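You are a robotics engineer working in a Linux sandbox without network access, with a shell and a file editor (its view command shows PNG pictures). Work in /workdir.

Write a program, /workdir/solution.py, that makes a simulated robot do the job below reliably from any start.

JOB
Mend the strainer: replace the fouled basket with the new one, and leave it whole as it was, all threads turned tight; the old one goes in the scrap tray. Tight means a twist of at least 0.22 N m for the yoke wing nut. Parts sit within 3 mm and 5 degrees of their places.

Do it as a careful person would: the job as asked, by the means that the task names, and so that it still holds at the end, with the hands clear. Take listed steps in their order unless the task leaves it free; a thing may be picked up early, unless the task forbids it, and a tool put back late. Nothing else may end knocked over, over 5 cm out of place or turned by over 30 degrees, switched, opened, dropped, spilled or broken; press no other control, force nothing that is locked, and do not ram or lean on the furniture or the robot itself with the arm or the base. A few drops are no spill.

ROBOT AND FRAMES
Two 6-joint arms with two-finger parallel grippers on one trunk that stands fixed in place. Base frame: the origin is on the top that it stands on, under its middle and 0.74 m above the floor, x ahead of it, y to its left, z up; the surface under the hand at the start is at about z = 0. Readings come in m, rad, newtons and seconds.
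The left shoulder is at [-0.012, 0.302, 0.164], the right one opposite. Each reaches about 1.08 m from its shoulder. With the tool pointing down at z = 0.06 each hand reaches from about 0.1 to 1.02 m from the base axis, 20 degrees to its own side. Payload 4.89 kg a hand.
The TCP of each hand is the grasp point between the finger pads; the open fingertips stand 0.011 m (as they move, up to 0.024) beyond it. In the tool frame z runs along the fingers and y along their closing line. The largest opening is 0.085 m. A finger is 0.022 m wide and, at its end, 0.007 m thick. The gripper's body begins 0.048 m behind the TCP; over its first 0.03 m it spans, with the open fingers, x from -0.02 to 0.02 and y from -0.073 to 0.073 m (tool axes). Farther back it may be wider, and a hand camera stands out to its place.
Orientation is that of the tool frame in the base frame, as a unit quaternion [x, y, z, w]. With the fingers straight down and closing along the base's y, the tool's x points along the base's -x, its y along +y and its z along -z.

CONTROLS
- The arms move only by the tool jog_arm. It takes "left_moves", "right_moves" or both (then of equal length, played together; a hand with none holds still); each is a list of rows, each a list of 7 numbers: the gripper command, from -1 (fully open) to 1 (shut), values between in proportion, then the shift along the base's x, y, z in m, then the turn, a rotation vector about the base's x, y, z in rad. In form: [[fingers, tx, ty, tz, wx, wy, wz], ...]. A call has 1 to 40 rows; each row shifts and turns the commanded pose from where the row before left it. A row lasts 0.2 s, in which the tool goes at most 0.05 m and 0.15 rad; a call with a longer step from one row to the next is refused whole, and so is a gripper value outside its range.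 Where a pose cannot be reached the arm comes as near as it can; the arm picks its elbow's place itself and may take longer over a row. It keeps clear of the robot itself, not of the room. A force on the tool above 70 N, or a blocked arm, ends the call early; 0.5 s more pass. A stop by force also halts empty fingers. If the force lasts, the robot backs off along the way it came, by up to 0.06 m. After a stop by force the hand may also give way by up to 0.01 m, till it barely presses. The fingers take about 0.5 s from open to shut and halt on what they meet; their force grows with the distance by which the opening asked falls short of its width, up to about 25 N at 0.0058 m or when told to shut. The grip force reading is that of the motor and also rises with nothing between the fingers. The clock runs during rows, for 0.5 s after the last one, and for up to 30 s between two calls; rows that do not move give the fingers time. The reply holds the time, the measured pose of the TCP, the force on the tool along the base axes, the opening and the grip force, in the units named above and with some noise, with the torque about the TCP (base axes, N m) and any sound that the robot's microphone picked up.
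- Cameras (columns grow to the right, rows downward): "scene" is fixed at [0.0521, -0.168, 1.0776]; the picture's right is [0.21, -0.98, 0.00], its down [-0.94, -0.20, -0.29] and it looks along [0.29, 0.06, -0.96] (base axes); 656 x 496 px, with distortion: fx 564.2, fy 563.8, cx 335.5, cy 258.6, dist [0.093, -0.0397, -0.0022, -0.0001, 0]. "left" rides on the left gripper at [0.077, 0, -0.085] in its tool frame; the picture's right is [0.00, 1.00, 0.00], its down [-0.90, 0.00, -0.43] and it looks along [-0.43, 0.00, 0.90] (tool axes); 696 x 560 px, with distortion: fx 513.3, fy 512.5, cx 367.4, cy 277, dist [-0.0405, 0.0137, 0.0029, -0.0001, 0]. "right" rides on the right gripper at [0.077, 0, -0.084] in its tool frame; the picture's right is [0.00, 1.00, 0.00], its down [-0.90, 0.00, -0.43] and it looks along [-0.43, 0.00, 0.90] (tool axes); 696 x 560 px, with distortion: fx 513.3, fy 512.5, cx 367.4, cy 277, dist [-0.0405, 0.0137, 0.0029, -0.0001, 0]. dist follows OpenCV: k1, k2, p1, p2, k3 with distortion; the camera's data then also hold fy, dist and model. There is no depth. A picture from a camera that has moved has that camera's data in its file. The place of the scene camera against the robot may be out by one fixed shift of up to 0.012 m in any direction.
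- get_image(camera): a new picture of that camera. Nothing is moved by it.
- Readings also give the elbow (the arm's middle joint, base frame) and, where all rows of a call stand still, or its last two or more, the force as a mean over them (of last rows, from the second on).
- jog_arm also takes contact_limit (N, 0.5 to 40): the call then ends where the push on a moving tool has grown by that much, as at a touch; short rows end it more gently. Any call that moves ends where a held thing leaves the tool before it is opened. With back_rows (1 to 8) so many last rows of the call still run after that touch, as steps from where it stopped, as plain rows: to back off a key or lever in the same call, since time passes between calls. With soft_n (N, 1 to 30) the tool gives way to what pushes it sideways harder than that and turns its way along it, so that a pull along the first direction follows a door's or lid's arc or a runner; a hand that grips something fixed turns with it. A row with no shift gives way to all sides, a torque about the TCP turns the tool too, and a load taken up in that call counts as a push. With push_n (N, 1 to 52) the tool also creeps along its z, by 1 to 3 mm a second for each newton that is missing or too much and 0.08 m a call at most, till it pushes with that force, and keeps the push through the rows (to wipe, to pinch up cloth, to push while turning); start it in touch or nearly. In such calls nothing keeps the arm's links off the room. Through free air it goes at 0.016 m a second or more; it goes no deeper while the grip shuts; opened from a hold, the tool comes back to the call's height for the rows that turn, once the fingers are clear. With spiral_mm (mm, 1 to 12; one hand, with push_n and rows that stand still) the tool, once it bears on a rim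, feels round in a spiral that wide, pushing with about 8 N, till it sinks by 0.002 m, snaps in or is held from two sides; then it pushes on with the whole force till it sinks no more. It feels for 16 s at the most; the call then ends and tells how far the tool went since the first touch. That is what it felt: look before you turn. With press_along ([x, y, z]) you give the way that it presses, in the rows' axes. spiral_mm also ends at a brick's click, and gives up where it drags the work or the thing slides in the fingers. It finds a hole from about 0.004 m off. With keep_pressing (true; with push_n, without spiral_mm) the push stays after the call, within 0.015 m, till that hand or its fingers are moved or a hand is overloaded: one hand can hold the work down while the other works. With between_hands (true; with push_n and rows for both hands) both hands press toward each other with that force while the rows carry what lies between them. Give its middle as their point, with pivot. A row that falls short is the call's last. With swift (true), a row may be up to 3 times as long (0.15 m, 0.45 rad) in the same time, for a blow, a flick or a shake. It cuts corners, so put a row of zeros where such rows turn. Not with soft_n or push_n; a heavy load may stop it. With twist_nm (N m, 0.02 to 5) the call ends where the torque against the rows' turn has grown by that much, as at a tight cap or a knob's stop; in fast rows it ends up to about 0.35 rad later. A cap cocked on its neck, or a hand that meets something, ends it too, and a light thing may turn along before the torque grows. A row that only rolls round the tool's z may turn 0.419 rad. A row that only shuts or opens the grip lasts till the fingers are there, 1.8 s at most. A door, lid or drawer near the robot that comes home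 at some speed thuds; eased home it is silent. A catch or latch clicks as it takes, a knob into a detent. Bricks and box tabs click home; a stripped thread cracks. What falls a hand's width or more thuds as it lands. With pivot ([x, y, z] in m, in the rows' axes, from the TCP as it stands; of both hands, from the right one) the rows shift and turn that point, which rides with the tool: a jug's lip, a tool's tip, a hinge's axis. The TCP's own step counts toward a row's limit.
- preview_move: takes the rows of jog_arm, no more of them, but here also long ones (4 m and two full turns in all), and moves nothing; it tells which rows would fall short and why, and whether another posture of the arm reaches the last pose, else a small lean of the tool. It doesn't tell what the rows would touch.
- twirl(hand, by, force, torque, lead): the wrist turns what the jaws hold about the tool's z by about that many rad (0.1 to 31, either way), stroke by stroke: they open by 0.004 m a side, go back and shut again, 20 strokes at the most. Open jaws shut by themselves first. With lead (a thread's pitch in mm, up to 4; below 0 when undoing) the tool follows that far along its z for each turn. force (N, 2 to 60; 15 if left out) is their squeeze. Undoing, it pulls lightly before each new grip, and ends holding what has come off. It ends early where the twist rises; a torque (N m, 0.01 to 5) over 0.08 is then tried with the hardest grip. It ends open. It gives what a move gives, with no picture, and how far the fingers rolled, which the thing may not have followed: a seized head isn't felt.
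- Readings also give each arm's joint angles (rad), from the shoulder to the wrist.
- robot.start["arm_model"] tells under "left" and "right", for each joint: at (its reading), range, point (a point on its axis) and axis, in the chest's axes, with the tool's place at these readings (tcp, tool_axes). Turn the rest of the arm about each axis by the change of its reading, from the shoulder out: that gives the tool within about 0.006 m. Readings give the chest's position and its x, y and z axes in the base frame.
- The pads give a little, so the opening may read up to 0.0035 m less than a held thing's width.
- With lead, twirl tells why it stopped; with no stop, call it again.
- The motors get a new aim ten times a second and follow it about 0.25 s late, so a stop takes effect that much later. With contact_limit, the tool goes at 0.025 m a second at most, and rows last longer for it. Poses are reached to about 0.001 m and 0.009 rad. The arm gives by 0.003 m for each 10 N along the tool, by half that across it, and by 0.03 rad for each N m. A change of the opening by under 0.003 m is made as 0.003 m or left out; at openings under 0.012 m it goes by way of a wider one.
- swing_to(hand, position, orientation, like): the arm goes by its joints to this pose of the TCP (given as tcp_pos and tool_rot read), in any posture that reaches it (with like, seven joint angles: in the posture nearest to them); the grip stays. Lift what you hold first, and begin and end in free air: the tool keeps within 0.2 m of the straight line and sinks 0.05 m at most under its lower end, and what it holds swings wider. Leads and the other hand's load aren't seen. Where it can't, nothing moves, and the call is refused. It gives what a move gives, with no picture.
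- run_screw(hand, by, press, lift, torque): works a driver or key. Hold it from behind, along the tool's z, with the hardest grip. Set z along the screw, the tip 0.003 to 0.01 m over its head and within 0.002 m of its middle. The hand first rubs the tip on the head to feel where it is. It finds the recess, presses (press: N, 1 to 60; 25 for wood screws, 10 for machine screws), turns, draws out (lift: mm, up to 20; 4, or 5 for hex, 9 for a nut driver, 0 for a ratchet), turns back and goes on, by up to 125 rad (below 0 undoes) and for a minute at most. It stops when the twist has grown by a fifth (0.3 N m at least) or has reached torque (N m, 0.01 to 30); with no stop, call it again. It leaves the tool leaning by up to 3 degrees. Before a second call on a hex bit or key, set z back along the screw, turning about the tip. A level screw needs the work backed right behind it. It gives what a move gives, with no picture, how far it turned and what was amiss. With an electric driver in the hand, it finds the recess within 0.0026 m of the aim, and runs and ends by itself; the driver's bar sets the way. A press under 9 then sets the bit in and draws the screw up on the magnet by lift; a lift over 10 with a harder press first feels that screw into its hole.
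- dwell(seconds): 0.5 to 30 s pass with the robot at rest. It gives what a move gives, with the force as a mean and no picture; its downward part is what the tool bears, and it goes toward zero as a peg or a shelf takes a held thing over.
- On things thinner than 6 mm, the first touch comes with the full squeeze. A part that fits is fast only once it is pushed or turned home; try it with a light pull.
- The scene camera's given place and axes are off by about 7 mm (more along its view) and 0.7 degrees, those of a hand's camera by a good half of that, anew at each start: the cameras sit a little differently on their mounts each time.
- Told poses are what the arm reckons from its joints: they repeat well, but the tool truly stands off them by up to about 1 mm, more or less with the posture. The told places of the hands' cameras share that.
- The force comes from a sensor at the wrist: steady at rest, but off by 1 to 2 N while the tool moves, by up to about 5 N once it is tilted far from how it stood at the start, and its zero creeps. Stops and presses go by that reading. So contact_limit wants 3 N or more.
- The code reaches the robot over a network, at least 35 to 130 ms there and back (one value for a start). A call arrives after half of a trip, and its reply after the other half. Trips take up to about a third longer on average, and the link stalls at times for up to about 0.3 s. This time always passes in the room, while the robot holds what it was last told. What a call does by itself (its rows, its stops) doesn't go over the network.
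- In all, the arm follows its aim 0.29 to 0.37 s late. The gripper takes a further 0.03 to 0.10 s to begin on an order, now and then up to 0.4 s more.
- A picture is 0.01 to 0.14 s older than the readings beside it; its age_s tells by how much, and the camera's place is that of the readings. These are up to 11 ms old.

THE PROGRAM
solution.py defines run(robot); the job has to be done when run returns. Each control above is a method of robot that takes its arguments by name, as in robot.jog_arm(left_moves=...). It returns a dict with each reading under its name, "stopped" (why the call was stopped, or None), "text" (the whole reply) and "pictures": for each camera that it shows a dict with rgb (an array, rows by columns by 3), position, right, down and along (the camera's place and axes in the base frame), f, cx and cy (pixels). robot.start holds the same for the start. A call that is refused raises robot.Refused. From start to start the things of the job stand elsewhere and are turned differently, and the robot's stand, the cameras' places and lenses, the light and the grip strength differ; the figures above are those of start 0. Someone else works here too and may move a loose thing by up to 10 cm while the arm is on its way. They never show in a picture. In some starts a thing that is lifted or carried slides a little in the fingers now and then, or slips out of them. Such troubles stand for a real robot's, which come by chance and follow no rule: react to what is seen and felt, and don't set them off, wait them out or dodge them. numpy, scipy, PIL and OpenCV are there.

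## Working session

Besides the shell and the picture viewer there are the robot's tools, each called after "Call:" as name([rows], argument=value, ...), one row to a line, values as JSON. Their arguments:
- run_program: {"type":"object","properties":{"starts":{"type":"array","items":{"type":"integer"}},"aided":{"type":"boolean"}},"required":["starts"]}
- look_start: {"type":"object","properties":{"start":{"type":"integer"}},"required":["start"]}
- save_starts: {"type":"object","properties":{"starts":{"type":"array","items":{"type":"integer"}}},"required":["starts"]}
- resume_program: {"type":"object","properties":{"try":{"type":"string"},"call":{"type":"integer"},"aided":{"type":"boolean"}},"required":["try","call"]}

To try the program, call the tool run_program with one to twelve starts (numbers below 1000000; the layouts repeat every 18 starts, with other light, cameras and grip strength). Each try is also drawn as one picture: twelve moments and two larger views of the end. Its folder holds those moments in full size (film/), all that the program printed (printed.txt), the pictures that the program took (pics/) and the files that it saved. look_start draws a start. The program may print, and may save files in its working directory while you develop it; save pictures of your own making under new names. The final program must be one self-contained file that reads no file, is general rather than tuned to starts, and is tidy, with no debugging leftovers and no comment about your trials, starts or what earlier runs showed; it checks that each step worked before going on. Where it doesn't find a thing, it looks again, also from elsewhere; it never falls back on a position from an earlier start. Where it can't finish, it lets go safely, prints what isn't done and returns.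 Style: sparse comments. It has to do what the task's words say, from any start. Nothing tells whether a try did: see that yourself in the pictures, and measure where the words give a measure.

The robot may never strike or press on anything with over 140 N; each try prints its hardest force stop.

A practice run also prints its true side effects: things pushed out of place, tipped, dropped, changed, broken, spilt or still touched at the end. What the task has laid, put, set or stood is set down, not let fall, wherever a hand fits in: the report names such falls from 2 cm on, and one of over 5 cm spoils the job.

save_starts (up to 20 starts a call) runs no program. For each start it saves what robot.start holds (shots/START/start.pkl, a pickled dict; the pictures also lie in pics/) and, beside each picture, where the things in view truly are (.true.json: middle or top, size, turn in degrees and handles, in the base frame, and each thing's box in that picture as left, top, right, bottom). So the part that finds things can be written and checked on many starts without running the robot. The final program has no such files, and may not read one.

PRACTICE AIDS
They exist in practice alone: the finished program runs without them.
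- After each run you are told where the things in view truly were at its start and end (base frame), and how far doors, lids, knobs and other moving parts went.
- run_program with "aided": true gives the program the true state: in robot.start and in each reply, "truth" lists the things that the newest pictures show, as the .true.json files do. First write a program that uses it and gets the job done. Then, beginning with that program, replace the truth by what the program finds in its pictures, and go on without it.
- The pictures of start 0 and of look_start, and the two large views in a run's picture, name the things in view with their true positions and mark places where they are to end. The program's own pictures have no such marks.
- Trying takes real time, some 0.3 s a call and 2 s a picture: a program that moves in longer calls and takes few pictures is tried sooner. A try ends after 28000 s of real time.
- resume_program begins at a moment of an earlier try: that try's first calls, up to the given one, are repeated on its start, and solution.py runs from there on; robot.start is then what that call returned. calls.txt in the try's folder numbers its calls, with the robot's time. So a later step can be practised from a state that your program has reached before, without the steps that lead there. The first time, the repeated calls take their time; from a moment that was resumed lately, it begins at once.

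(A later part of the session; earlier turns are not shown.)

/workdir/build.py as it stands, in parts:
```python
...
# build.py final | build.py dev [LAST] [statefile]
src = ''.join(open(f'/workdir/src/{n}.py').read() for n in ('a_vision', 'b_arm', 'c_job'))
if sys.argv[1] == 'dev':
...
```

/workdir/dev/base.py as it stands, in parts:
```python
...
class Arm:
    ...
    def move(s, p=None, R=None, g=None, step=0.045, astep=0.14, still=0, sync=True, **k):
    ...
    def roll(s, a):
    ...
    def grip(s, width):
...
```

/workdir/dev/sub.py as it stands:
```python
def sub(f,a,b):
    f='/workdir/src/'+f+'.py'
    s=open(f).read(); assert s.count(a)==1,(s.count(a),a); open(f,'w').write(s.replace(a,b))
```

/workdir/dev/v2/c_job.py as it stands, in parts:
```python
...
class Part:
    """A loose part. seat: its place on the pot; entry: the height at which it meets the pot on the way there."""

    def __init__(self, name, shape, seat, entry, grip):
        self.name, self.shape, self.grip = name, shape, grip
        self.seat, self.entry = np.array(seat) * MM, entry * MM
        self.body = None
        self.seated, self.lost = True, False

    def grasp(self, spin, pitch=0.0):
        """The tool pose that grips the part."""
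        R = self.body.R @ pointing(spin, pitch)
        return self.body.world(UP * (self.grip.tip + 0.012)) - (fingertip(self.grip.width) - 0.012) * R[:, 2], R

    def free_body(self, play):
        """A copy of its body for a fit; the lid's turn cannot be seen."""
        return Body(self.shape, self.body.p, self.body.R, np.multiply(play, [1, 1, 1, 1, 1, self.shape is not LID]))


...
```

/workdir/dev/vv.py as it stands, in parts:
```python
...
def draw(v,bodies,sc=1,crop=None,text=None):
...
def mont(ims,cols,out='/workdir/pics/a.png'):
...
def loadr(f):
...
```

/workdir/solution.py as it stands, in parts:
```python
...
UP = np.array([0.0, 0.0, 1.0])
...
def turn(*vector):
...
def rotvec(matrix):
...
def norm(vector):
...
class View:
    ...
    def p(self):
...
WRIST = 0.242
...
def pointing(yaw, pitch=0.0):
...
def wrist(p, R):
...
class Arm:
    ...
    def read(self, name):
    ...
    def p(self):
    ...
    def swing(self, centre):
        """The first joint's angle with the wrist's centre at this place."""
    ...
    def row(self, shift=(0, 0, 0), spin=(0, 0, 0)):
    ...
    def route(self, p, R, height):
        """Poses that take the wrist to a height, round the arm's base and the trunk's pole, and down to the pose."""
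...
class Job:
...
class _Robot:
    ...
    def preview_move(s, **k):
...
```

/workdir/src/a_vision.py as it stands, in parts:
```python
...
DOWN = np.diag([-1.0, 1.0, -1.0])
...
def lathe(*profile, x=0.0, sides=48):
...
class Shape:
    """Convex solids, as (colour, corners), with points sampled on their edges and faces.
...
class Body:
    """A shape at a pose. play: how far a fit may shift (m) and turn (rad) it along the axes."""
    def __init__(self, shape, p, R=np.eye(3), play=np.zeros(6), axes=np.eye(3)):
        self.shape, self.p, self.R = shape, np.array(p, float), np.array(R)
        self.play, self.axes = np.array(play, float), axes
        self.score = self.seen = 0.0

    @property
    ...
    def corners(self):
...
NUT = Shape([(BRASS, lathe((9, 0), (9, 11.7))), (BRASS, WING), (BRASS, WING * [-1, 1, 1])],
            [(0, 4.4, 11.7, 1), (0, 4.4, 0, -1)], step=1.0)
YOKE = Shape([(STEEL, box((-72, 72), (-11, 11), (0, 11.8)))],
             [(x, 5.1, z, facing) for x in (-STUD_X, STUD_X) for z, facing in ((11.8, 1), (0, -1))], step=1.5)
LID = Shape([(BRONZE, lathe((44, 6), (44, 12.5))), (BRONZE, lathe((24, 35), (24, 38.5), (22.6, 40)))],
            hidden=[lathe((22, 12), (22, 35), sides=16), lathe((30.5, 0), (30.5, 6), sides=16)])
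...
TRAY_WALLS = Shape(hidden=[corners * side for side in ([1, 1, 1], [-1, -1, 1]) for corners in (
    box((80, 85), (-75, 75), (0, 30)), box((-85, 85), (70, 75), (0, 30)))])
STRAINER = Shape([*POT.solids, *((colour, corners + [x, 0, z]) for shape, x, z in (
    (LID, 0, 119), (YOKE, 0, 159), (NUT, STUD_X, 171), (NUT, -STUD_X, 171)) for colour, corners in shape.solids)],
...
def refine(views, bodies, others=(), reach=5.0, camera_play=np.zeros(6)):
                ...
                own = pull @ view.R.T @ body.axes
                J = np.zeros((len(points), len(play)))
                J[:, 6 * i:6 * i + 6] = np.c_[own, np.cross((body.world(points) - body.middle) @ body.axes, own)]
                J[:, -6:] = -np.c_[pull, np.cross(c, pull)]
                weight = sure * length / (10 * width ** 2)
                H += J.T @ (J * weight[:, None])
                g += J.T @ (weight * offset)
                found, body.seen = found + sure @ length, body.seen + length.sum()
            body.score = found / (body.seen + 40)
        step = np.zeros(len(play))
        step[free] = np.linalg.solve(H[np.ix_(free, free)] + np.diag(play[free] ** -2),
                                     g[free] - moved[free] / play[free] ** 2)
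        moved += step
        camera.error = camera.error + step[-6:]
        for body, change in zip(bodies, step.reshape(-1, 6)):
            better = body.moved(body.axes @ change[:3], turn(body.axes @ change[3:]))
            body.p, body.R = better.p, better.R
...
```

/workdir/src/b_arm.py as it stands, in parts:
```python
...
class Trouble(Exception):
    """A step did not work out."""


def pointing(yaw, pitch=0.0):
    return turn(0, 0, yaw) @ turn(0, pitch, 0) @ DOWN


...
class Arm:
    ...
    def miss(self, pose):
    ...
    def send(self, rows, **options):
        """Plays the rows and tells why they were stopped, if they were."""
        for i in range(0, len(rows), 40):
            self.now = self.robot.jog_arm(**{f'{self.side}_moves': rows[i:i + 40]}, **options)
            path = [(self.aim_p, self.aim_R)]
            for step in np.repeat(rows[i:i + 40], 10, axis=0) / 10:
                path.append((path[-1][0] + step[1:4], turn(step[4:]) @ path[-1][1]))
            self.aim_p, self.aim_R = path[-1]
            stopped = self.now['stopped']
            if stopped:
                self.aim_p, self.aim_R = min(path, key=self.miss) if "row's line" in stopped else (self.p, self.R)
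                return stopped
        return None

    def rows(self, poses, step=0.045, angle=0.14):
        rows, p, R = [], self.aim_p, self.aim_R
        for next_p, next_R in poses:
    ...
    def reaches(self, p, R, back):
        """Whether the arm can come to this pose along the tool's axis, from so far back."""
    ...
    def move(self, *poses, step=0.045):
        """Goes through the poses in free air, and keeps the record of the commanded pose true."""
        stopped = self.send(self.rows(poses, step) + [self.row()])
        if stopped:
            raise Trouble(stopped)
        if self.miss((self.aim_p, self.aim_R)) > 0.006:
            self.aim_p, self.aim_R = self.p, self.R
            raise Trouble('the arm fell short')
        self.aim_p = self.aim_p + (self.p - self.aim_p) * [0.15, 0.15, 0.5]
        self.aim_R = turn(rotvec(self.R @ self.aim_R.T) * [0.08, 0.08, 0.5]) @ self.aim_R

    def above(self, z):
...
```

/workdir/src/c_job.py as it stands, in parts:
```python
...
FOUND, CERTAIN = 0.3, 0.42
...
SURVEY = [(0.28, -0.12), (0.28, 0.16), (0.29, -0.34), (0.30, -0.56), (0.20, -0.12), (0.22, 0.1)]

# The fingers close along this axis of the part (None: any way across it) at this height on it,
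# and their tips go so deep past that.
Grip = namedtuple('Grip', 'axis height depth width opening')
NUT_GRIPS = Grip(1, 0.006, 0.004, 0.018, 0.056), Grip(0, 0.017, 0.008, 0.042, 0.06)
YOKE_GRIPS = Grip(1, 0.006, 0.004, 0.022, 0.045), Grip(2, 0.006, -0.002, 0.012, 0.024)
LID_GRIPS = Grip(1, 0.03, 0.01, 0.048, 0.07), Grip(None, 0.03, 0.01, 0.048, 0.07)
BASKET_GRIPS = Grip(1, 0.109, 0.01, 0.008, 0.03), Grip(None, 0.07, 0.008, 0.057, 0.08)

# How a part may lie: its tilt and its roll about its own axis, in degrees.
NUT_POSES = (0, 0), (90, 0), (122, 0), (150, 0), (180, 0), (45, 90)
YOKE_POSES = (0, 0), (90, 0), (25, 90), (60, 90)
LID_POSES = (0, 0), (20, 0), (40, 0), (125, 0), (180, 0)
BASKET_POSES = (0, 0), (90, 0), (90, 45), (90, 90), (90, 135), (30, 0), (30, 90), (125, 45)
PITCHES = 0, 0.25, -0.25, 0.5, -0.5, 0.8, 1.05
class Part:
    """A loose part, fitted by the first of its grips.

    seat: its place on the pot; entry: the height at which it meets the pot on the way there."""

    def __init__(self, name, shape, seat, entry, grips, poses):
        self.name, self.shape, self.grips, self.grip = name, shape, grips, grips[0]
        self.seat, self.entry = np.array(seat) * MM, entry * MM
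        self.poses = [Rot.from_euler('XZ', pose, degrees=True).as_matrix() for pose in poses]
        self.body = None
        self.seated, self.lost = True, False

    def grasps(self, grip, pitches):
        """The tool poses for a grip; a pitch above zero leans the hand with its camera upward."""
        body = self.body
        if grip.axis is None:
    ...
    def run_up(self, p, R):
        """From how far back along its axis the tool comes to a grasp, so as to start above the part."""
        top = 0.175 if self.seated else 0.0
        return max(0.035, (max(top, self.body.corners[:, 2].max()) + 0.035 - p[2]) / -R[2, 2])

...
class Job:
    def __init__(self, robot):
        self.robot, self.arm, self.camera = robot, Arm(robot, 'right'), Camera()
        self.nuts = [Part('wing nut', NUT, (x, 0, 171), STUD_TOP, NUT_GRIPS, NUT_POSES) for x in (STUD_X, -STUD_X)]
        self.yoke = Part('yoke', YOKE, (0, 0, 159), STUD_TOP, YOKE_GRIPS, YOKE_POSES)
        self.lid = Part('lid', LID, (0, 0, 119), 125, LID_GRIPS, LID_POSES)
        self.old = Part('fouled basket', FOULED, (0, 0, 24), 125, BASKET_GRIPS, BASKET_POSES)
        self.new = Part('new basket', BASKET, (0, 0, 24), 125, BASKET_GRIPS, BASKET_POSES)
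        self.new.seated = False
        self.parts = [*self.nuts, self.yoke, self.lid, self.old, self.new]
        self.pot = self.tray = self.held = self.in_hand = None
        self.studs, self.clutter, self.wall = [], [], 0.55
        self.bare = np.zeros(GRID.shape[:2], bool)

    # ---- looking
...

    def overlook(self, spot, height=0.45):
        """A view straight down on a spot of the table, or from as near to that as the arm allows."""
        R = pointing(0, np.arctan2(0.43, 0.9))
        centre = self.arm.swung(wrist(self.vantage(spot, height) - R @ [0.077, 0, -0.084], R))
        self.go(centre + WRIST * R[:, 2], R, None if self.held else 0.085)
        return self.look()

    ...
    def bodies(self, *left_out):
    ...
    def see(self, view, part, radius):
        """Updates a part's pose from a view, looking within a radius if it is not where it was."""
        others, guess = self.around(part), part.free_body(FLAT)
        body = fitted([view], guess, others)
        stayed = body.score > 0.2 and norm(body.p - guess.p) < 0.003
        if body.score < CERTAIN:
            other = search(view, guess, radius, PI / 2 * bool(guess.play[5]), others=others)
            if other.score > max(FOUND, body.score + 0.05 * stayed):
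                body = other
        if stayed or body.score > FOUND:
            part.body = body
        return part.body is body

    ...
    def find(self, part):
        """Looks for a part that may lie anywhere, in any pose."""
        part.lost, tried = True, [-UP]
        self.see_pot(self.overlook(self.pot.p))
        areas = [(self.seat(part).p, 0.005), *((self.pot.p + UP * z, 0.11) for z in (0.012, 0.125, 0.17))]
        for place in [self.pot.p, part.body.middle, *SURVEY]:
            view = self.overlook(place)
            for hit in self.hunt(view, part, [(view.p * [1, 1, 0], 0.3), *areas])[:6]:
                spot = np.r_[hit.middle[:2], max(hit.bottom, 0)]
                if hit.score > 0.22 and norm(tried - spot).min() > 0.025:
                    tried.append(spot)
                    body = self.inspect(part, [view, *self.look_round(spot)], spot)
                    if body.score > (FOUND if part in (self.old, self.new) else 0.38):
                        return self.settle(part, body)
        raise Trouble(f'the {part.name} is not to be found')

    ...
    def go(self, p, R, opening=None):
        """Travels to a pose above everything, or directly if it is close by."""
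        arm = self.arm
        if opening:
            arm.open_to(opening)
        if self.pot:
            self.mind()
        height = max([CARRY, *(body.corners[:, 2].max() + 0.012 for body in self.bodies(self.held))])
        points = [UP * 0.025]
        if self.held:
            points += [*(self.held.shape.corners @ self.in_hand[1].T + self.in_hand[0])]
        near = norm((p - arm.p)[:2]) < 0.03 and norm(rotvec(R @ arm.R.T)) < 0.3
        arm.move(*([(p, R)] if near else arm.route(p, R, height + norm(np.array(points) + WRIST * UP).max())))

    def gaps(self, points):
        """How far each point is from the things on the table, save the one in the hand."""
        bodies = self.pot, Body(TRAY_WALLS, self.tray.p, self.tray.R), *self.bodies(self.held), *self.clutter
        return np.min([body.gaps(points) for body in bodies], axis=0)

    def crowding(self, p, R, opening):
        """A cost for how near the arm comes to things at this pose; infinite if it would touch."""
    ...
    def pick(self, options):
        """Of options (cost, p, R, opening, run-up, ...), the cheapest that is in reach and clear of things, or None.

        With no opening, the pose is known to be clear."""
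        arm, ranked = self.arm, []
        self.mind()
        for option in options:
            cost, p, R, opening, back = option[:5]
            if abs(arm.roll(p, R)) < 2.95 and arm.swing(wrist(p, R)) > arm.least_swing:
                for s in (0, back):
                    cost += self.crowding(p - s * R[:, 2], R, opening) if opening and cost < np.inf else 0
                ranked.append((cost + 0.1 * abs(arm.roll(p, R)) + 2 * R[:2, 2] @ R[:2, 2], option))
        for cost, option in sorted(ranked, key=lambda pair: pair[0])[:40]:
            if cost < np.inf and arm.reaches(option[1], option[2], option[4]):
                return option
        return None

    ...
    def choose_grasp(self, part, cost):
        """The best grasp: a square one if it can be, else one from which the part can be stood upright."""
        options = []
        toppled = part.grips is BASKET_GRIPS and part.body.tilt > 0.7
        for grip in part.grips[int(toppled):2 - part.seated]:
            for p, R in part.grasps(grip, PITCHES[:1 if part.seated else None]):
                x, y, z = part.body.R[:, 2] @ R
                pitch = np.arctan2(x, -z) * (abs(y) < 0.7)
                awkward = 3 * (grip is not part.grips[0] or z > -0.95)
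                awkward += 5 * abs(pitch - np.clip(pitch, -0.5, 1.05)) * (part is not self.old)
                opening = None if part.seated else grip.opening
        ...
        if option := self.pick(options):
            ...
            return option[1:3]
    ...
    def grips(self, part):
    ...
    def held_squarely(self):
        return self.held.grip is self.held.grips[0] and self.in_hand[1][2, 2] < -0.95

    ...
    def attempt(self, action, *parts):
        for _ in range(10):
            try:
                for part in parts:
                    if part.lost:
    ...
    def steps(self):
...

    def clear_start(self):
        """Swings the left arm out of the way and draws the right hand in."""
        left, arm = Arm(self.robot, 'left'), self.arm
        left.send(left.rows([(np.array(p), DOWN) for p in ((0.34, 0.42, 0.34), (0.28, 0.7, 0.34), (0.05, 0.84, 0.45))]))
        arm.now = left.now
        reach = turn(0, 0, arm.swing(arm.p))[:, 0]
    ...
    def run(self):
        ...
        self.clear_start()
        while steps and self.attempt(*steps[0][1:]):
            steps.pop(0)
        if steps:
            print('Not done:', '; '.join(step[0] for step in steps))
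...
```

```bash
cd /workdir/runs; grep -n "DROP\|SETTLE\|  see \|!! \|look \|grasp" 025_start98/log.txt | awk '/DROP wing/{f=1} f' | cut -c1-200 | head -24; sed -n 194,290p 025_start101/log.txt | grep -B1 -A0 "hunt" | grep look; cd ../dev; cat > t25.py <<'E'
from vv import *
import sys
ims=[]
for a in sys.argv[1:]:
    run,n=a.split(':'); v=loadr(f'/workdir/runs/{run}/v{int(n):03d}.pkl'); ims.append(draw(v,[],1,text=a))
mont(ims,min(3,len(ims)) if len(ims)!=4 else 2)
E
OMP_NUM_THREADS=1 python3 t25.py 025_start90:42 025_start90:43 025_start90:44 025_start90:46
```

```text
358:[ 523.2 c243] DROP wing nut [ 119.9 -146.5  235.2] from pot 0.025793554831770024
360:[ 525.9 c244] !! fit dropped
366:[ 534.1 c248] look 54
369:[ 535.3 c250] look 55
372:[ 554.4 c252] look 56
374:[ 558.8 c254] look 57
376:[ 563.1 c256] look 58
379:[ 572.0 c258] look 59
382:[ 589.9 c260] look 60
384:[ 594.3 c262] look 61
386:[ 598.6 c264] look 62
388:[ 598.6 c264]   SETTLE wing nut  [124.5 -74.5  14.2] y37.4 t0.0 s0.46/976  | err [ 0.5 -0.5 -1.3] a0 tilt0
390:[ 604.8 c266] look 63
391:[ 604.8 c266]   see wing nut True [124.4 -75.1  14.2] y37.1 t0.0 s0.30/190  | err [ 0.4 -1.1 -1.3] a0 tilt0
394:[ 604.8 c268]   grasp (0, 0.017, 0.008, 0.042, 0.06) [120.1 -69.4  44.1] z [ 2.9 -3.8 -8.8] x [-5.3  7.  -4.8] least 0.02
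396:[ 609.9 c270] look 64
397:[ 609.9 c270]   see wing nut False [124.4 -75.1  14.2] y37.1 t0.0 s0.30/190  | err [ 0.4 -1.1 -1.3] a0 tilt0
398:[ 609.9 c270] !! seize the wing nut is not where it was
404:[ 618.8 c274] look 65
407:[ 620.0 c276] look 66
410:[ 634.9 c278] look 67
413:[ 654.5 c280] look 68
415:[ 658.9 c282] look 69
417:[ 663.3 c284] look 70
[ 296.2 c144] look 27
[ 372.4 c158] look 34
[ 399.7 c160] look 35
[ 428.3 c162] look 36
[ 457.9 c170] look 40
[ 539.0 c184] look 47
[ 607.2 c198] look 54
[ 633.6 c200] look 55
```

View /workdir/pics/a.png

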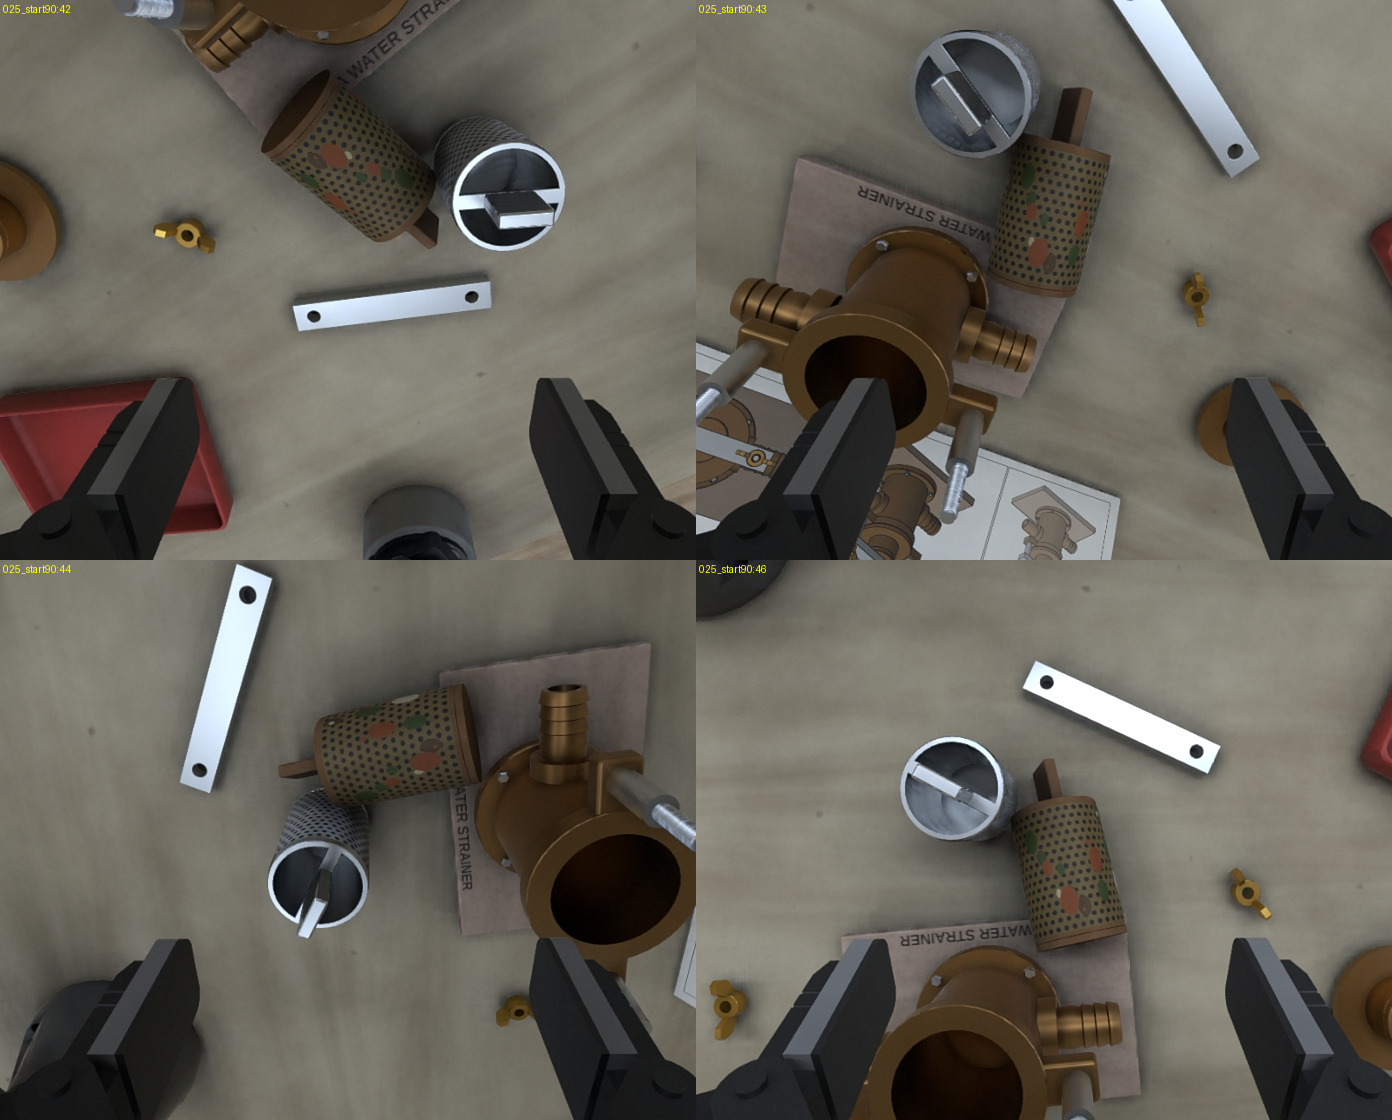

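```bash
cd /workdir/dev; OMP_NUM_THREADS=1 python3 t25.py 025_start101:40 025_start101:47 025_start98:61 025_start98:62 025_start98:63 025_start98:64; python3 -c "
from PIL import Image
i=Image.open('/workdir/pics/a.png'); i.resize((i.width*3//4,i.height*3//4)).save('/workdir/pics/a.png')"
```

```text
(no output)
```

View /workdir/pics/a.png

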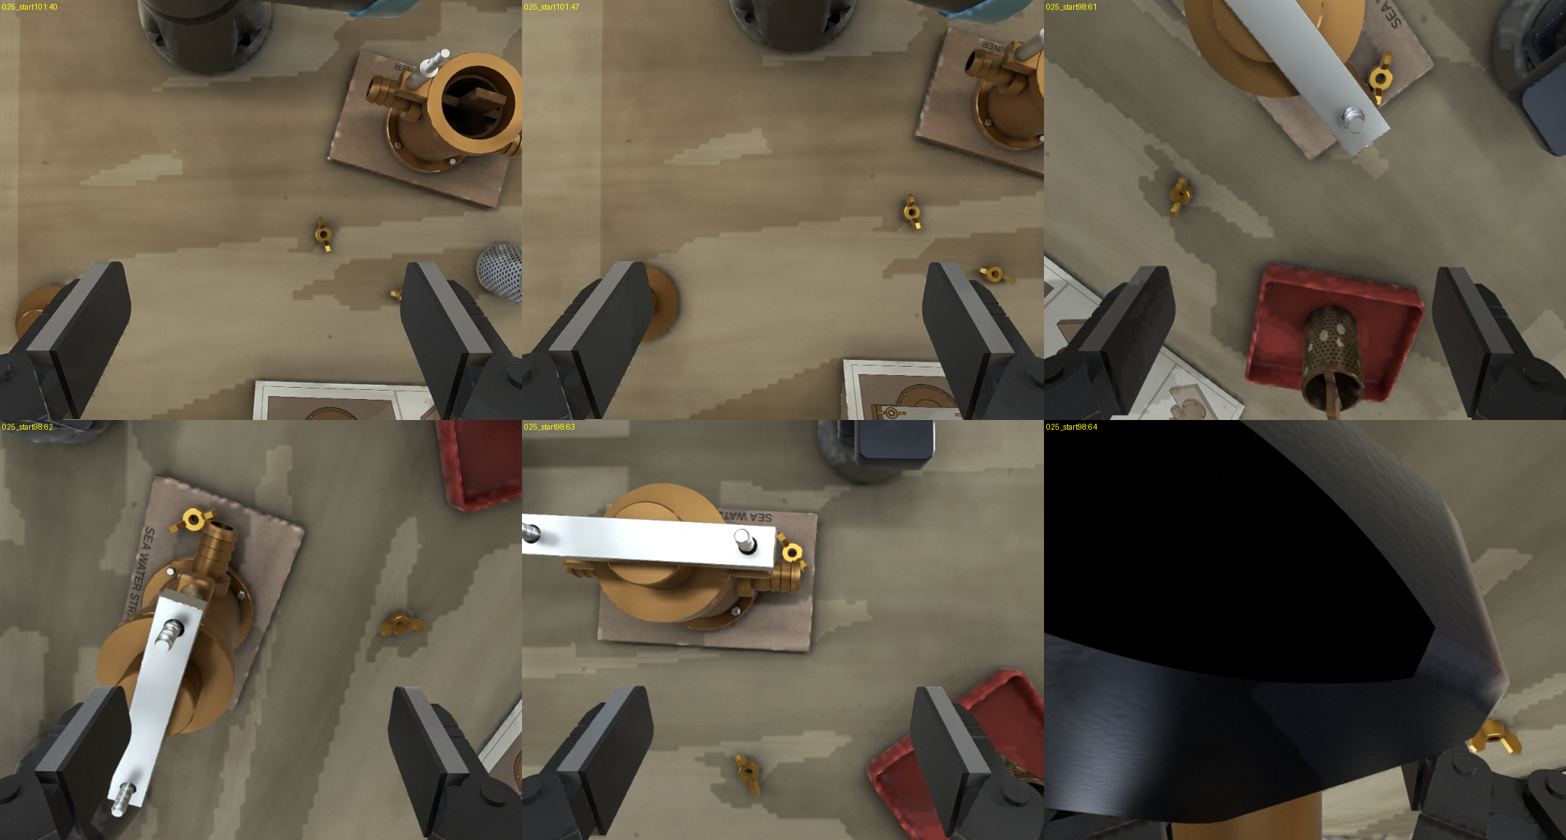

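```bash
cd /workdir; rm src/zz_extra.py; python3 build.py final; cp solution.py /tmp/base.py; cat >> solution.py <<'E'

def run(robot):
    np.set_printoptions(precision=3, suppress=True)
    job = Job(robot); arm = job.arm
    print(arm.read('joint angles'), arm.read('elbow'), robot.start.get('left_elbow'))
    R = pointing(0, np.arctan2(0.43, 0.9)); p = np.array([0.223, -0.138, 0.341])
    try: arm.move(*arm.route(p, R, 0.475))
    except Trouble as e: print(e, arm.now['text'][:900])
    print(arm.read('joint angles'), arm.read('elbow'))
    for name, rows in dict(up=[arm.row((0,0,0.02))], my=[arm.row((0,-0.02,0))], px=[arm.row((0.02,0,0))], mx=[arm.row((-0.02,0,0))]).items():
        print(name, robot.preview_move(right_moves=rows*3)['text'][:200])
    w = wrist(arm.p, arm.R); Rv = turn(np.cross(arm.R[:,2], -UP)/norm(np.cross(arm.R[:,2], -UP))*np.arccos(-arm.R[2,2]))
    for s in (0.1, -0.1):
        Q = turn(rotvec(Rv)*s) @ arm.R
        print('unlean', s, robot.preview_move(right_moves=arm.rows([(w + WRIST*Q[:,2], Q)]))['text'][:200])
    like = [float(arm.swing(wrist(p, R))), -0.24, 0, 1.63, 1.39, 1.57, float(arm.roll(p, R))]
    o = robot.swing_to(hand='right', position=p.tolist(), orientation=Rot.from_matrix(R).as_quat().tolist(), like=like)
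    print(o['text'])
E
head -3 runs/025_start93/calls.txt | cut -c1-200; sed -n 214,217p runs/025_start93/calls.txt | cut -c1-120; grep -A2 ">> lift lid" runs/025_start93/log.txt | cut -c1-200
```

```text
1 5.8 s jog_arm
2 7.3 s jog_arm
3 9.5 s jog_arm
214 432.9 s jog_arm
215 435.7 s jog_arm
216 437.2 s jog_arm
217 438.1 s jog_arm
[ 341.4 c149] >> lift lid
   150 t342.9 n4 g1.0 d[ 0.   0.  14.4] w[0. 0. 0.] [('contact_limit', 9)] -> p[ 149.3 -138.2  174.8] F[ 0.3  0.1 -4. ] M-0.01 w48.0 j 0.79 -0.70  
[ 342.9 c151] preview right hand would fall short: row 8, 9 (row 8: the arm would meet the other arm; short by 0.021 m and 0.035 rad; another posture of
```

Call:
resume_program(try="025_start93", call=215, aided=true)

```text
start 93: the program ran to its end; ended at 440 s after 8 calls; force stops 0; side effects: none; picture: runs/026_start93/film.png
truly, at the start (base frame, m): strainer pot middle [0.148, -0.138, 0.094], turned -95.0 degrees; strainer lid middle [0.148, -0.138, 0.139], turned -95.0 degrees; clamp yoke middle [0.148, -0.138, 0.165], turned -95.0 degrees; yoke wing nut middle [0.154, -0.081, 0.183], turned -95.0 degrees; yoke wing nut middle [0.143, -0.196, 0.183], turned -95.0 degrees; scrap tray top [0.181, 0.179, 0.004], turned -102.0 degrees; leaflet middle [0.418, -0.096, 0.133], turned -82.0 degrees
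truly, at the end (base frame, m): strainer pot middle [0.149, -0.139, 0.094], turned -95.0 degrees; new basket middle [0.271, -0.111, 0.061], turned -106.0 degrees; strainer lid middle [0.325, 0.17, 0.02], turned -95.0 degrees; clamp yoke middle [0.145, 0.045, 0.006], turned -5.0 degrees; yoke wing nut middle [0.27, -0.257, 0.012], turned 84.0 degrees; yoke wing nut middle [0.161, -0.02, 0.012], turned -156.0 degrees; fouled basket middle [0.183, 0.184, 0.065], turned -97.0 degrees; scrap tray top [0.181, 0.179, 0.004], turned -102.0 degrees; leaflet middle [0.418, -0.096, 0.133], turned -82.0 degrees
[ 1.152  0.703  0.     1.15   0.871  2.03  -0.288] [ 0.165 -0.166  0.488] [0.0932, 0.3488, 0.5821]
the arm fell short clock: 437.2
left_tcp_pos: [0.0496, 0.8395, 0.4501]
left_tool_rot: [0.001, 1.0, 0.0, 0.0]
left_contact_force: [-0.1, 1.6, -0.5]
left_moment: [-0.25, -0.03, 0.0]
left_width: 0.0853
left_finger_force: 0.1
left_joint angles: [-1.922, -0.185, 0.0, 1.471, 1.285, 1.571, -1.922]
left_elbow: [0.0932, 0.3488, 0.5821]
right_tcp_pos: [0.2496, 0.0713, 0.3461]
right_tool_rot: [0.648, -0.575, 0.374, 0.332]
right_contact_force: [2.1, 1.4, 0.4]
right_moment: [-0.1, 0.19, -0.29]
right_width: 0.0853
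right_finger_force: 0.1
right_joint angles: [1.152, 0.663, 0.0, 0.777, 0.463, 2.03, -0.29]
right_elbow: [0.1599, -0.1778, 0.4991]
right hand out of reach, approached as far as the arm can: row 4 (row 4: the arm would meet the other arm; short by 0.008 m and 0.0 rad)
right joints allow a turn about the tool's z of: [3.316, -2.618]
chest position: [-0.0, 0.0, 0.1641]
chest axes: [[1.0, 0.0, 0.0], [0.0, 1.0, 0.0]
[ 1.152  0.663  0.     0.777  0.463  2.03  -0.29 ] [ 0.16  -0.178  0.499]
up right hand would fall short: row 1, 2, 3 (row 1: the arm would meet the other arm; short by 0.02 m and 0.0 rad; no clear posture reaches the last pose from here; it does with the tool turned by [0.524
my every row is in reach
px every row is in reach
mx right hand would fall short: row 1, 2, 3 (row 1: the arm would meet the other arm; short by 0.014 m and 0.0 rad; another posture of the arm reaches the last pose)
unlean 0.1 every row is in reach
unlean -0.1 right hand would fall short: row 1 (row 1: the arm would meet the other arm; short by 0.021 m and 0.087 rad; no clear posture reaches the last pose from here; it does with the tool turned by [0.017, -
clock: 439.7
left_tcp_pos: [0.0498, 0.8394, 0.45]
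left_tool_rot: [0.001, 1.0, 0.0, 0.0]
left_contact_force: [0.0, 1.7, -0.5]
left_moment: [-0.25, 0.01, -0.01]
left_width: 0.0853
left_finger_force: 0.0
left_joint angles: [-1.92, -0.185, 0.0, 1.47, 1.285, 1.571, -1.922]
left_elbow: [0.0932, 0.3488, 0.5821]
right_tcp_pos: [0.223, -0.1379, 0.3402]
right_tool_rot: [0.0, 0.975, 0.001, -0.222]
right_contact_force: [0.4, -0.4, 0.9]
right_moment: [0.08, -0.03, -0.03]
right_width: 0.0853
right_finger_force: 0.1
right_joint angles: [0.459, -0.281, 0.0, 1.787, 1.1, 1.377, 0.419]
right_elbow: [-0.0488, -0.4658, 0.572]
chest position: [-0.0001, 0.0, 0.1641]
chest axes: [[1.0, -0.0002, 0.0], [0.0002, 1.0, 0.0], [0.0, 0.0, 1.0]]
```

```bash
cd /workdir/runs; ls 025_start93/film | head -20; python3 -c "
from PIL import Image
import glob
ims=[Image.open(sorted(glob.glob(f'025_start{s}/film/*'))[3]) for s in (90,91,92,93,94,95,96,97,98,99,101,105)]
print(ims[0].size)
w,h=440,330
m=Image.new('RGB',(w*4,h*3))
for k,i in enumerate(ims): m.paste(i.resize((w,h)),((k%4)*w,(k//4)*h))
m.save('/workdir/pics/a.png')"
```

```text
00_0s.png
01_37s.png
02_61s.png
03_88s.png
04_107s.png
05_138s.png
06_163s.png
07_213s.png
08_254s.png
09_323s.png
10_380s.png
11_453s.png
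(640, 400)
```

View /workdir/pics/a.png

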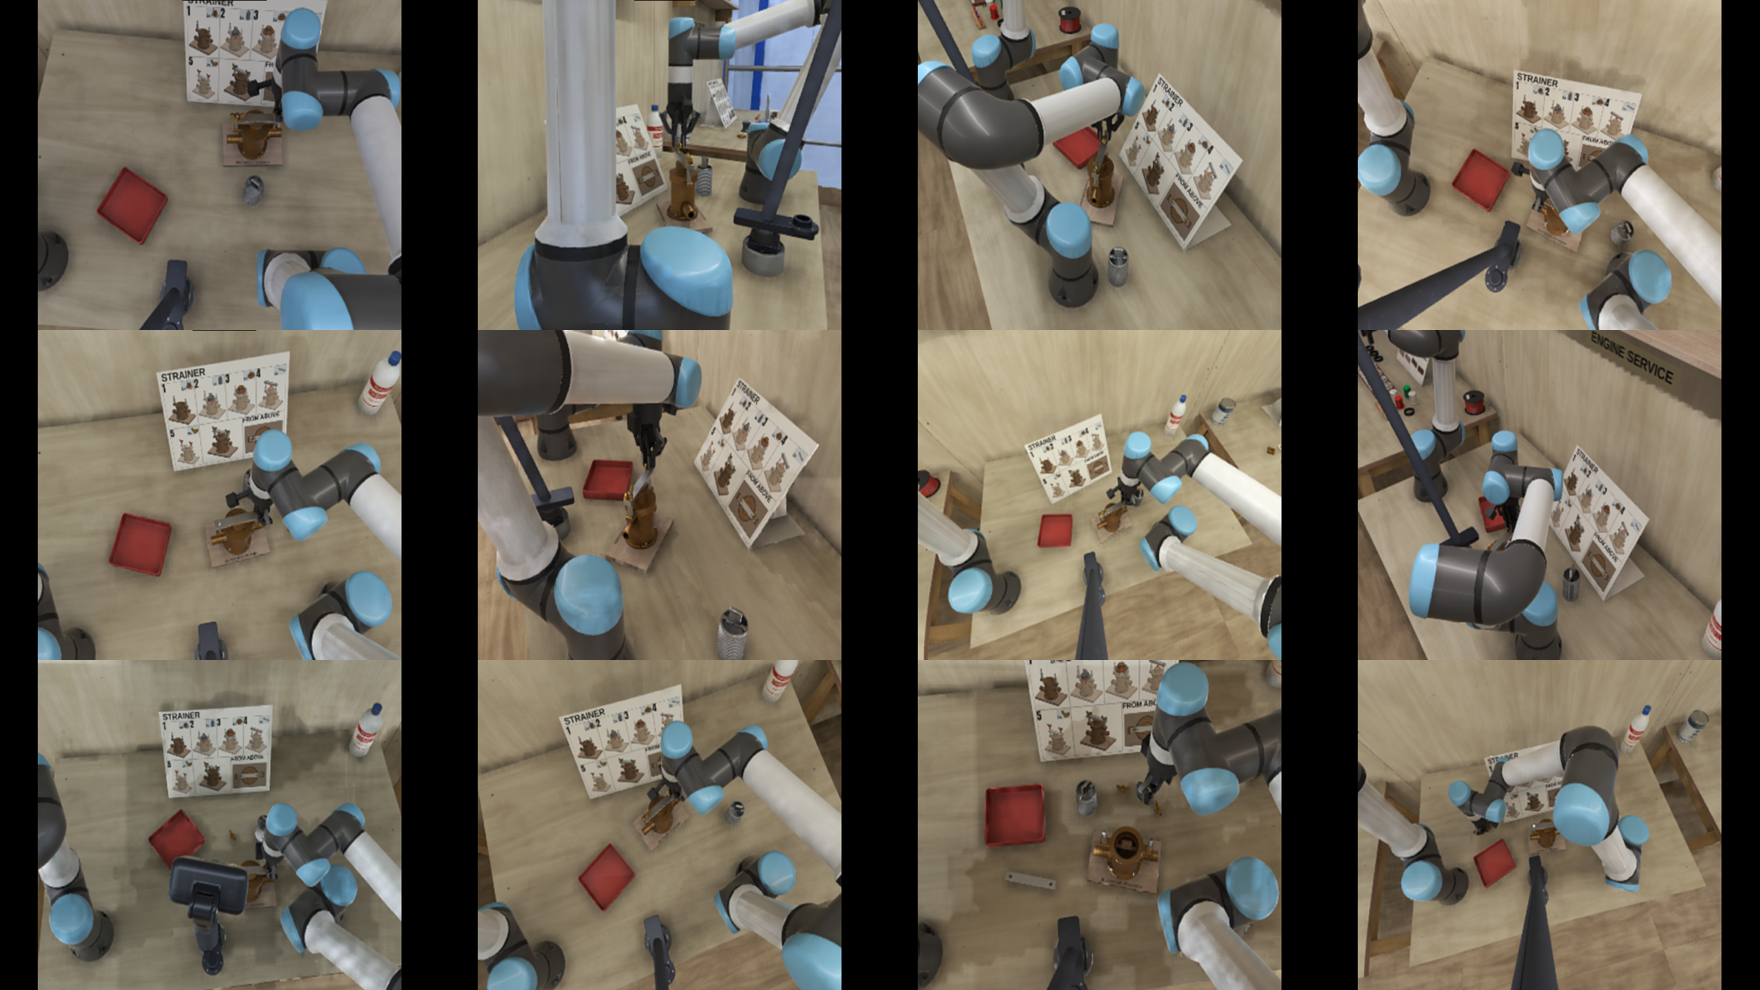

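```bash
cd /workdir/dev; cp -r ../src v3; cat > /tmp/e.py <<'E'
from sub import sub
# vision
sub('a_vision', "        self.score = self.seen = 0.0\n", "        self.score = self.outline = self.seen = 0.0\n")
sub('a_vision', "            body.score = found / (body.seen + 40)", "            body.score = body.outline = found / (body.seen + 40)")
sub('a_vision', "STRAINER = Shape(", "MAST = Shape(hidden=[lathe((85, 0), (85, 140), (40, 400), sides=12)])\nSTRAINER = Shape(")
# arm
sub('b_arm', '''    """A step did not work out."""
''', '''    """A step did not work out."""


class FellShort(Trouble):
    """The arm did not get to where it was sent."""
''')
sub('b_arm', '''                return stopped
        return None
''', '''                return stopped
            if self.miss(path[-1]) > 0.03:
                break
        return None
''')
sub('b_arm', '''            raise Trouble('the arm fell short')
        self.aim_p = self.aim_p + (self.p - self.aim_p) * [0.15, 0.15, 0.5]
        self.aim_R = turn(rotvec(self.R @ self.aim_R.T) * [0.08, 0.08, 0.5]) @ self.aim_R
''', '''            raise FellShort('the arm fell short')
        self.aim_p = self.aim_p + (self.p - self.aim_p) * [0.15, 0.15, 0.5]
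        self.aim_R = turn(rotvec(self.R @ self.aim_R.T) * [0.08, 0.08, 0.5]) @ self.aim_R

    def travel(self, p, R, height):
        """Follows the route; if the robot's own body bars that, goes by the joints to above the pose."""
        try:
            self.move(*self.route(p, R, height))
        except FellShort:
            high = p + UP * max(0.0, height + 0.05 - wrist(p, R)[2])
            posture = np.r_[self.swing(wrist(p, R)), -0.24, 0, 1.63, 1.39, 1.57, self.roll(p, R)]
            self.now = self.robot.swing_to(hand=self.side, position=high.tolist(), like=posture.tolist(),
                                           orientation=Rot.from_matrix(R).as_quat().tolist())
            self.aim_p, self.aim_R = self.p, self.R
            self.move((p, R))
''')
# job
sub('c_job', '''        near = norm((p - arm.p)[:2]) < 0.03 and norm(rotvec(R @ arm.R.T)) < 0.3
        arm.move(*([(p, R)] if near else arm.route(p, R, height + norm(np.array(points) + WRIST * UP).max())))
''', '''        if norm((p - arm.p)[:2]) < 0.03 and norm(rotvec(R @ arm.R.T)) < 0.3:
            arm.move((p, R))
        else:
            arm.travel(p, R, height + norm(np.array(points) + WRIST * UP).max())
''')
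sub('c_job', '''# The fingers close along this axis of the part (None: any way across it) at this height on it,
# and their tips go so deep past that.
Grip = namedtuple('Grip', 'axis height depth width opening')
NUT_GRIPS = Grip(1, 0.006, 0.004, 0.018, 0.056), Grip(0, 0.017, 0.008, 0.042, 0.06)
YOKE_GRIPS = Grip(1, 0.006, 0.004, 0.022, 0.045), Grip(2, 0.006, -0.002, 0.012, 0.024)
LID_GRIPS = Grip(1, 0.03, 0.01, 0.048, 0.07), Grip(None, 0.03, 0.01, 0.048, 0.07)
BASKET_GRIPS = Grip(1, 0.109, 0.01, 0.008, 0.03), Grip(None, 0.07, 0.008, 0.057, 0.08)
''', '''# The fingers close along this axis of the part (None: any way across it) at this height on it,
# and their tips go so deep past that. A part is fitted only from a grip along its y axis.
Grip = namedtuple('Grip', 'axis height depth width opening')
NUT_GRIPS = (Grip(1, 0.006, 0.004, 0.018, 0.056), Grip(1, 0.006, 0.004, 0.018, 0.028),
             Grip(0, 0.017, 0.008, 0.042, 0.056))
YOKE_GRIPS = (Grip(1, 0.006, 0.004, 0.022, 0.045), Grip(1, 0.006, 0.004, 0.022, 0.032),
              Grip(2, 0.006, -0.002, 0.012, 0.024))
LID_GRIPS = (Grip(1, 0.03, 0.01, 0.048, 0.07), Grip(None, 0.03, 0.01, 0.048, 0.07),
             Grip(None, 0.04, 0.008, 0.048, 0.066), Grip(None, 0.003, 0.001, 0.061, 0.08))
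BASKET_GRIPS = (Grip(1, 0.109, 0.01, 0.008, 0.03), Grip(None, 0.07, 0.008, 0.057, 0.08),
                Grip(None, 0.045, 0.008, 0.057, 0.072), Grip(None, 0.02, 0.008, 0.057, 0.072))
''')
sub('c_job', '''    """A loose part, fitted by the first of its grips.

    seat: its place on the pot; entry: the height at which it meets the pot on the way there."""

    def __init__(self, name, shape, seat, entry, grips, poses):
        self.name, self.shape, self.grips, self.grip = name, shape, grips, grips[0]
''', '''    """A loose part. seat: its place on the pot; entry: the height at which it meets the pot on the way there."""

    def __init__(self, name, shape, seat, entry, grips, poses):
        self.name, self.shape, self.grips, self.grip = name, shape, grips, grips[0]
''')
sub('c_job', "        return max(0.035, (max(top, self.body.corners[:, 2].max()) + 0.035 - p[2]) / -R[2, 2])",
 "        return np.clip((max(top, self.body.corners[:, 2].max()) + 0.035 - p[2]) / max(-R[2, 2], 0.1), 0.035, 0.1)")
sub('c_job', "        self.studs, self.clutter, self.wall = [], [], 0.55\n", "        self.studs, self.clutter, self.wall = [], [], 0.55\n        self.setbacks, self.picked = 0, []\n")
sub('c_job', '''    def overlook(self, spot, height=0.45):''', '''    def overlook(self, spot, height=0.45, opening=0.085):''')
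sub('c_job', "R, None if self.held else 0.085)", "R, None if self.held else opening)")
sub('c_job', '''        stayed = body.score > 0.2 and norm(body.p - guess.p) < 0.003
        if body.score < CERTAIN:
''', '''        sharp = body.outline > 0.6
        stayed = (sharp or body.score > 0.2) and norm(body.p - guess.p) < 0.003
        if body.score < CERTAIN and not (sharp and stayed):
''')
sub('c_job', '''        for place in [self.pot.p, part.body.middle, *SURVEY]:
            view = self.overlook(place)
''', '''        for i, place in enumerate([self.pot.p, part.body.middle, *SURVEY, (0.42, 0.15), (0.42, -0.5)]):
            view = self.overlook(place, opening=0.085 if (i + self.setbacks) % 2 else 0.015)
''')
sub('c_job', "                    if body.score > (FOUND if part in (self.old, self.new) else 0.38):",
 "                    if body.score > {NUT: 0.38, LID: 0.4, YOKE: 0.5}.get(part.shape, FOUND):")
sub('c_job', '''        bodies = self.pot, Body(TRAY_WALLS, self.tray.p, self.tray.R), *self.bodies(self.held), *self.clutter
        return np.min([body.gaps(points) for body in bodies], axis=0)
''', '''        fixed = Body(MAST, np.zeros(3)), Body(TRAY_WALLS, self.tray.p, self.tray.R), self.pot, *self.clutter
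        return np.min([body.gaps(points) for body in (*fixed, *self.bodies(self.held))], axis=0)
''')
sub('c_job', '''        With no opening, the pose is known to be clear."""''', '''        With no opening, the pose is known to be clear. Poses that were picked before in this step cost more."""''')
sub('c_job', '''                for s in (0, back):
                    cost += self.crowding(p - s * R[:, 2], R, opening) if opening and cost < np.inf else 0
                ranked.append((cost + 0.1 * abs(arm.roll(p, R)) + 2 * R[:2, 2] @ R[:2, 2], option))
        for cost, option in sorted(ranked, key=lambda pair: pair[0])[:40]:
            if cost < np.inf and arm.reaches(option[1], option[2], option[4]):
                return option
''', '''                if opening:
                    cost += 1.5 * sum(norm(p - q) < 0.01 and (R * S).sum() > 2.95 for q, S in self.picked)
                    for s in (0, back):
                        cost += self.crowding(p - s * R[:, 2], R, opening) if cost < np.inf else 0
                ranked.append((cost + 0.1 * abs(arm.roll(p, R)) + 2 * R[:2, 2] @ R[:2, 2], option))
        for cost, option in sorted(ranked, key=lambda pair: pair[0])[:60]:
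            if cost < np.inf and arm.reaches(option[1], option[2], option[4]):
                self.picked.append(option[1:3])
                return option
''')
sub('c_job', '''        for grip in part.grips[int(toppled):2 - part.seated]:
            for p, R in part.grasps(grip, PITCHES[:1 if part.seated else None]):
                x, y, z = part.body.R[:, 2] @ R
                pitch = np.arctan2(x, -z) * (abs(y) < 0.7)
                awkward = 3 * (grip is not part.grips[0] or z > -0.95)
''', '''        for rank, grip in enumerate(part.grips[:1] if part.seated else part.grips[toppled:]):
            for p, R in part.grasps(grip, PITCHES[:1 if part.seated else None]):
                x, y, z = part.body.R[:, 2] @ R
                pitch = np.arctan2(x, -z) * (abs(y) < 0.7)
                awkward = 0.7 * rank + 3 * (grip.axis != 1 or z > -0.95)
''')
sub('c_job', "toppled = part.grips is BASKET_GRIPS and part.body.tilt > 0.7", "toppled = int(part.grips is BASKET_GRIPS and part.body.tilt > 0.7)")
sub('c_job', "return self.held.grip is self.held.grips[0] and", "return self.held.grip.axis == 1 and")
sub('c_job', '''        for _ in range(10):
            try:
                for part in parts:''', '''        self.picked = []
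        for self.setbacks in range(10):
            try:
                for part in parts:''')
sub('c_job', '''        left.send(left.rows([(np.array(p), DOWN) for p in ((0.34, 0.42, 0.34), (0.28, 0.7, 0.34), (0.05, 0.84, 0.45))]))
''', '''        way = (0.34, 0.42, 0.34), (0.28, 0.7, 0.34), (0.05, 0.84, 0.45), (-0.25, 0.78, 0.45)
        left.send(left.rows([(np.array(p), DOWN) for p in way]))
''')
sub('c_job', '''        while steps and self.attempt(*steps[0][1:]):
            steps.pop(0)
''', '''        while steps and (self.attempt(*steps[0][1:]) or self.can_wait(steps)):
            steps.pop(0)
''')
sub('c_job', '''    def clear_start(self):''', '''    def can_wait(self, steps):
        """Whether the first step may be left to the last one: the fouled basket is at least out of the pot."""
        return steps[0][1] == self.scrap and len(steps) > 1 and not (self.old.seated or self.held)

    def clear_start(self):''')
E
python3 /tmp/e.py 2>&1 || PYTHONPATH=. python3 /tmp/e.py; cd ..; python3 build.py final; grep -n "def jog_arm" src/z_dev.py
```

```text
Traceback (most recent call last):
  File "/tmp/e.py", line 1, in <module>
    from sub import sub
ModuleNotFoundError: No module named 'sub'
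18:    def jog_arm(s, **k):
```

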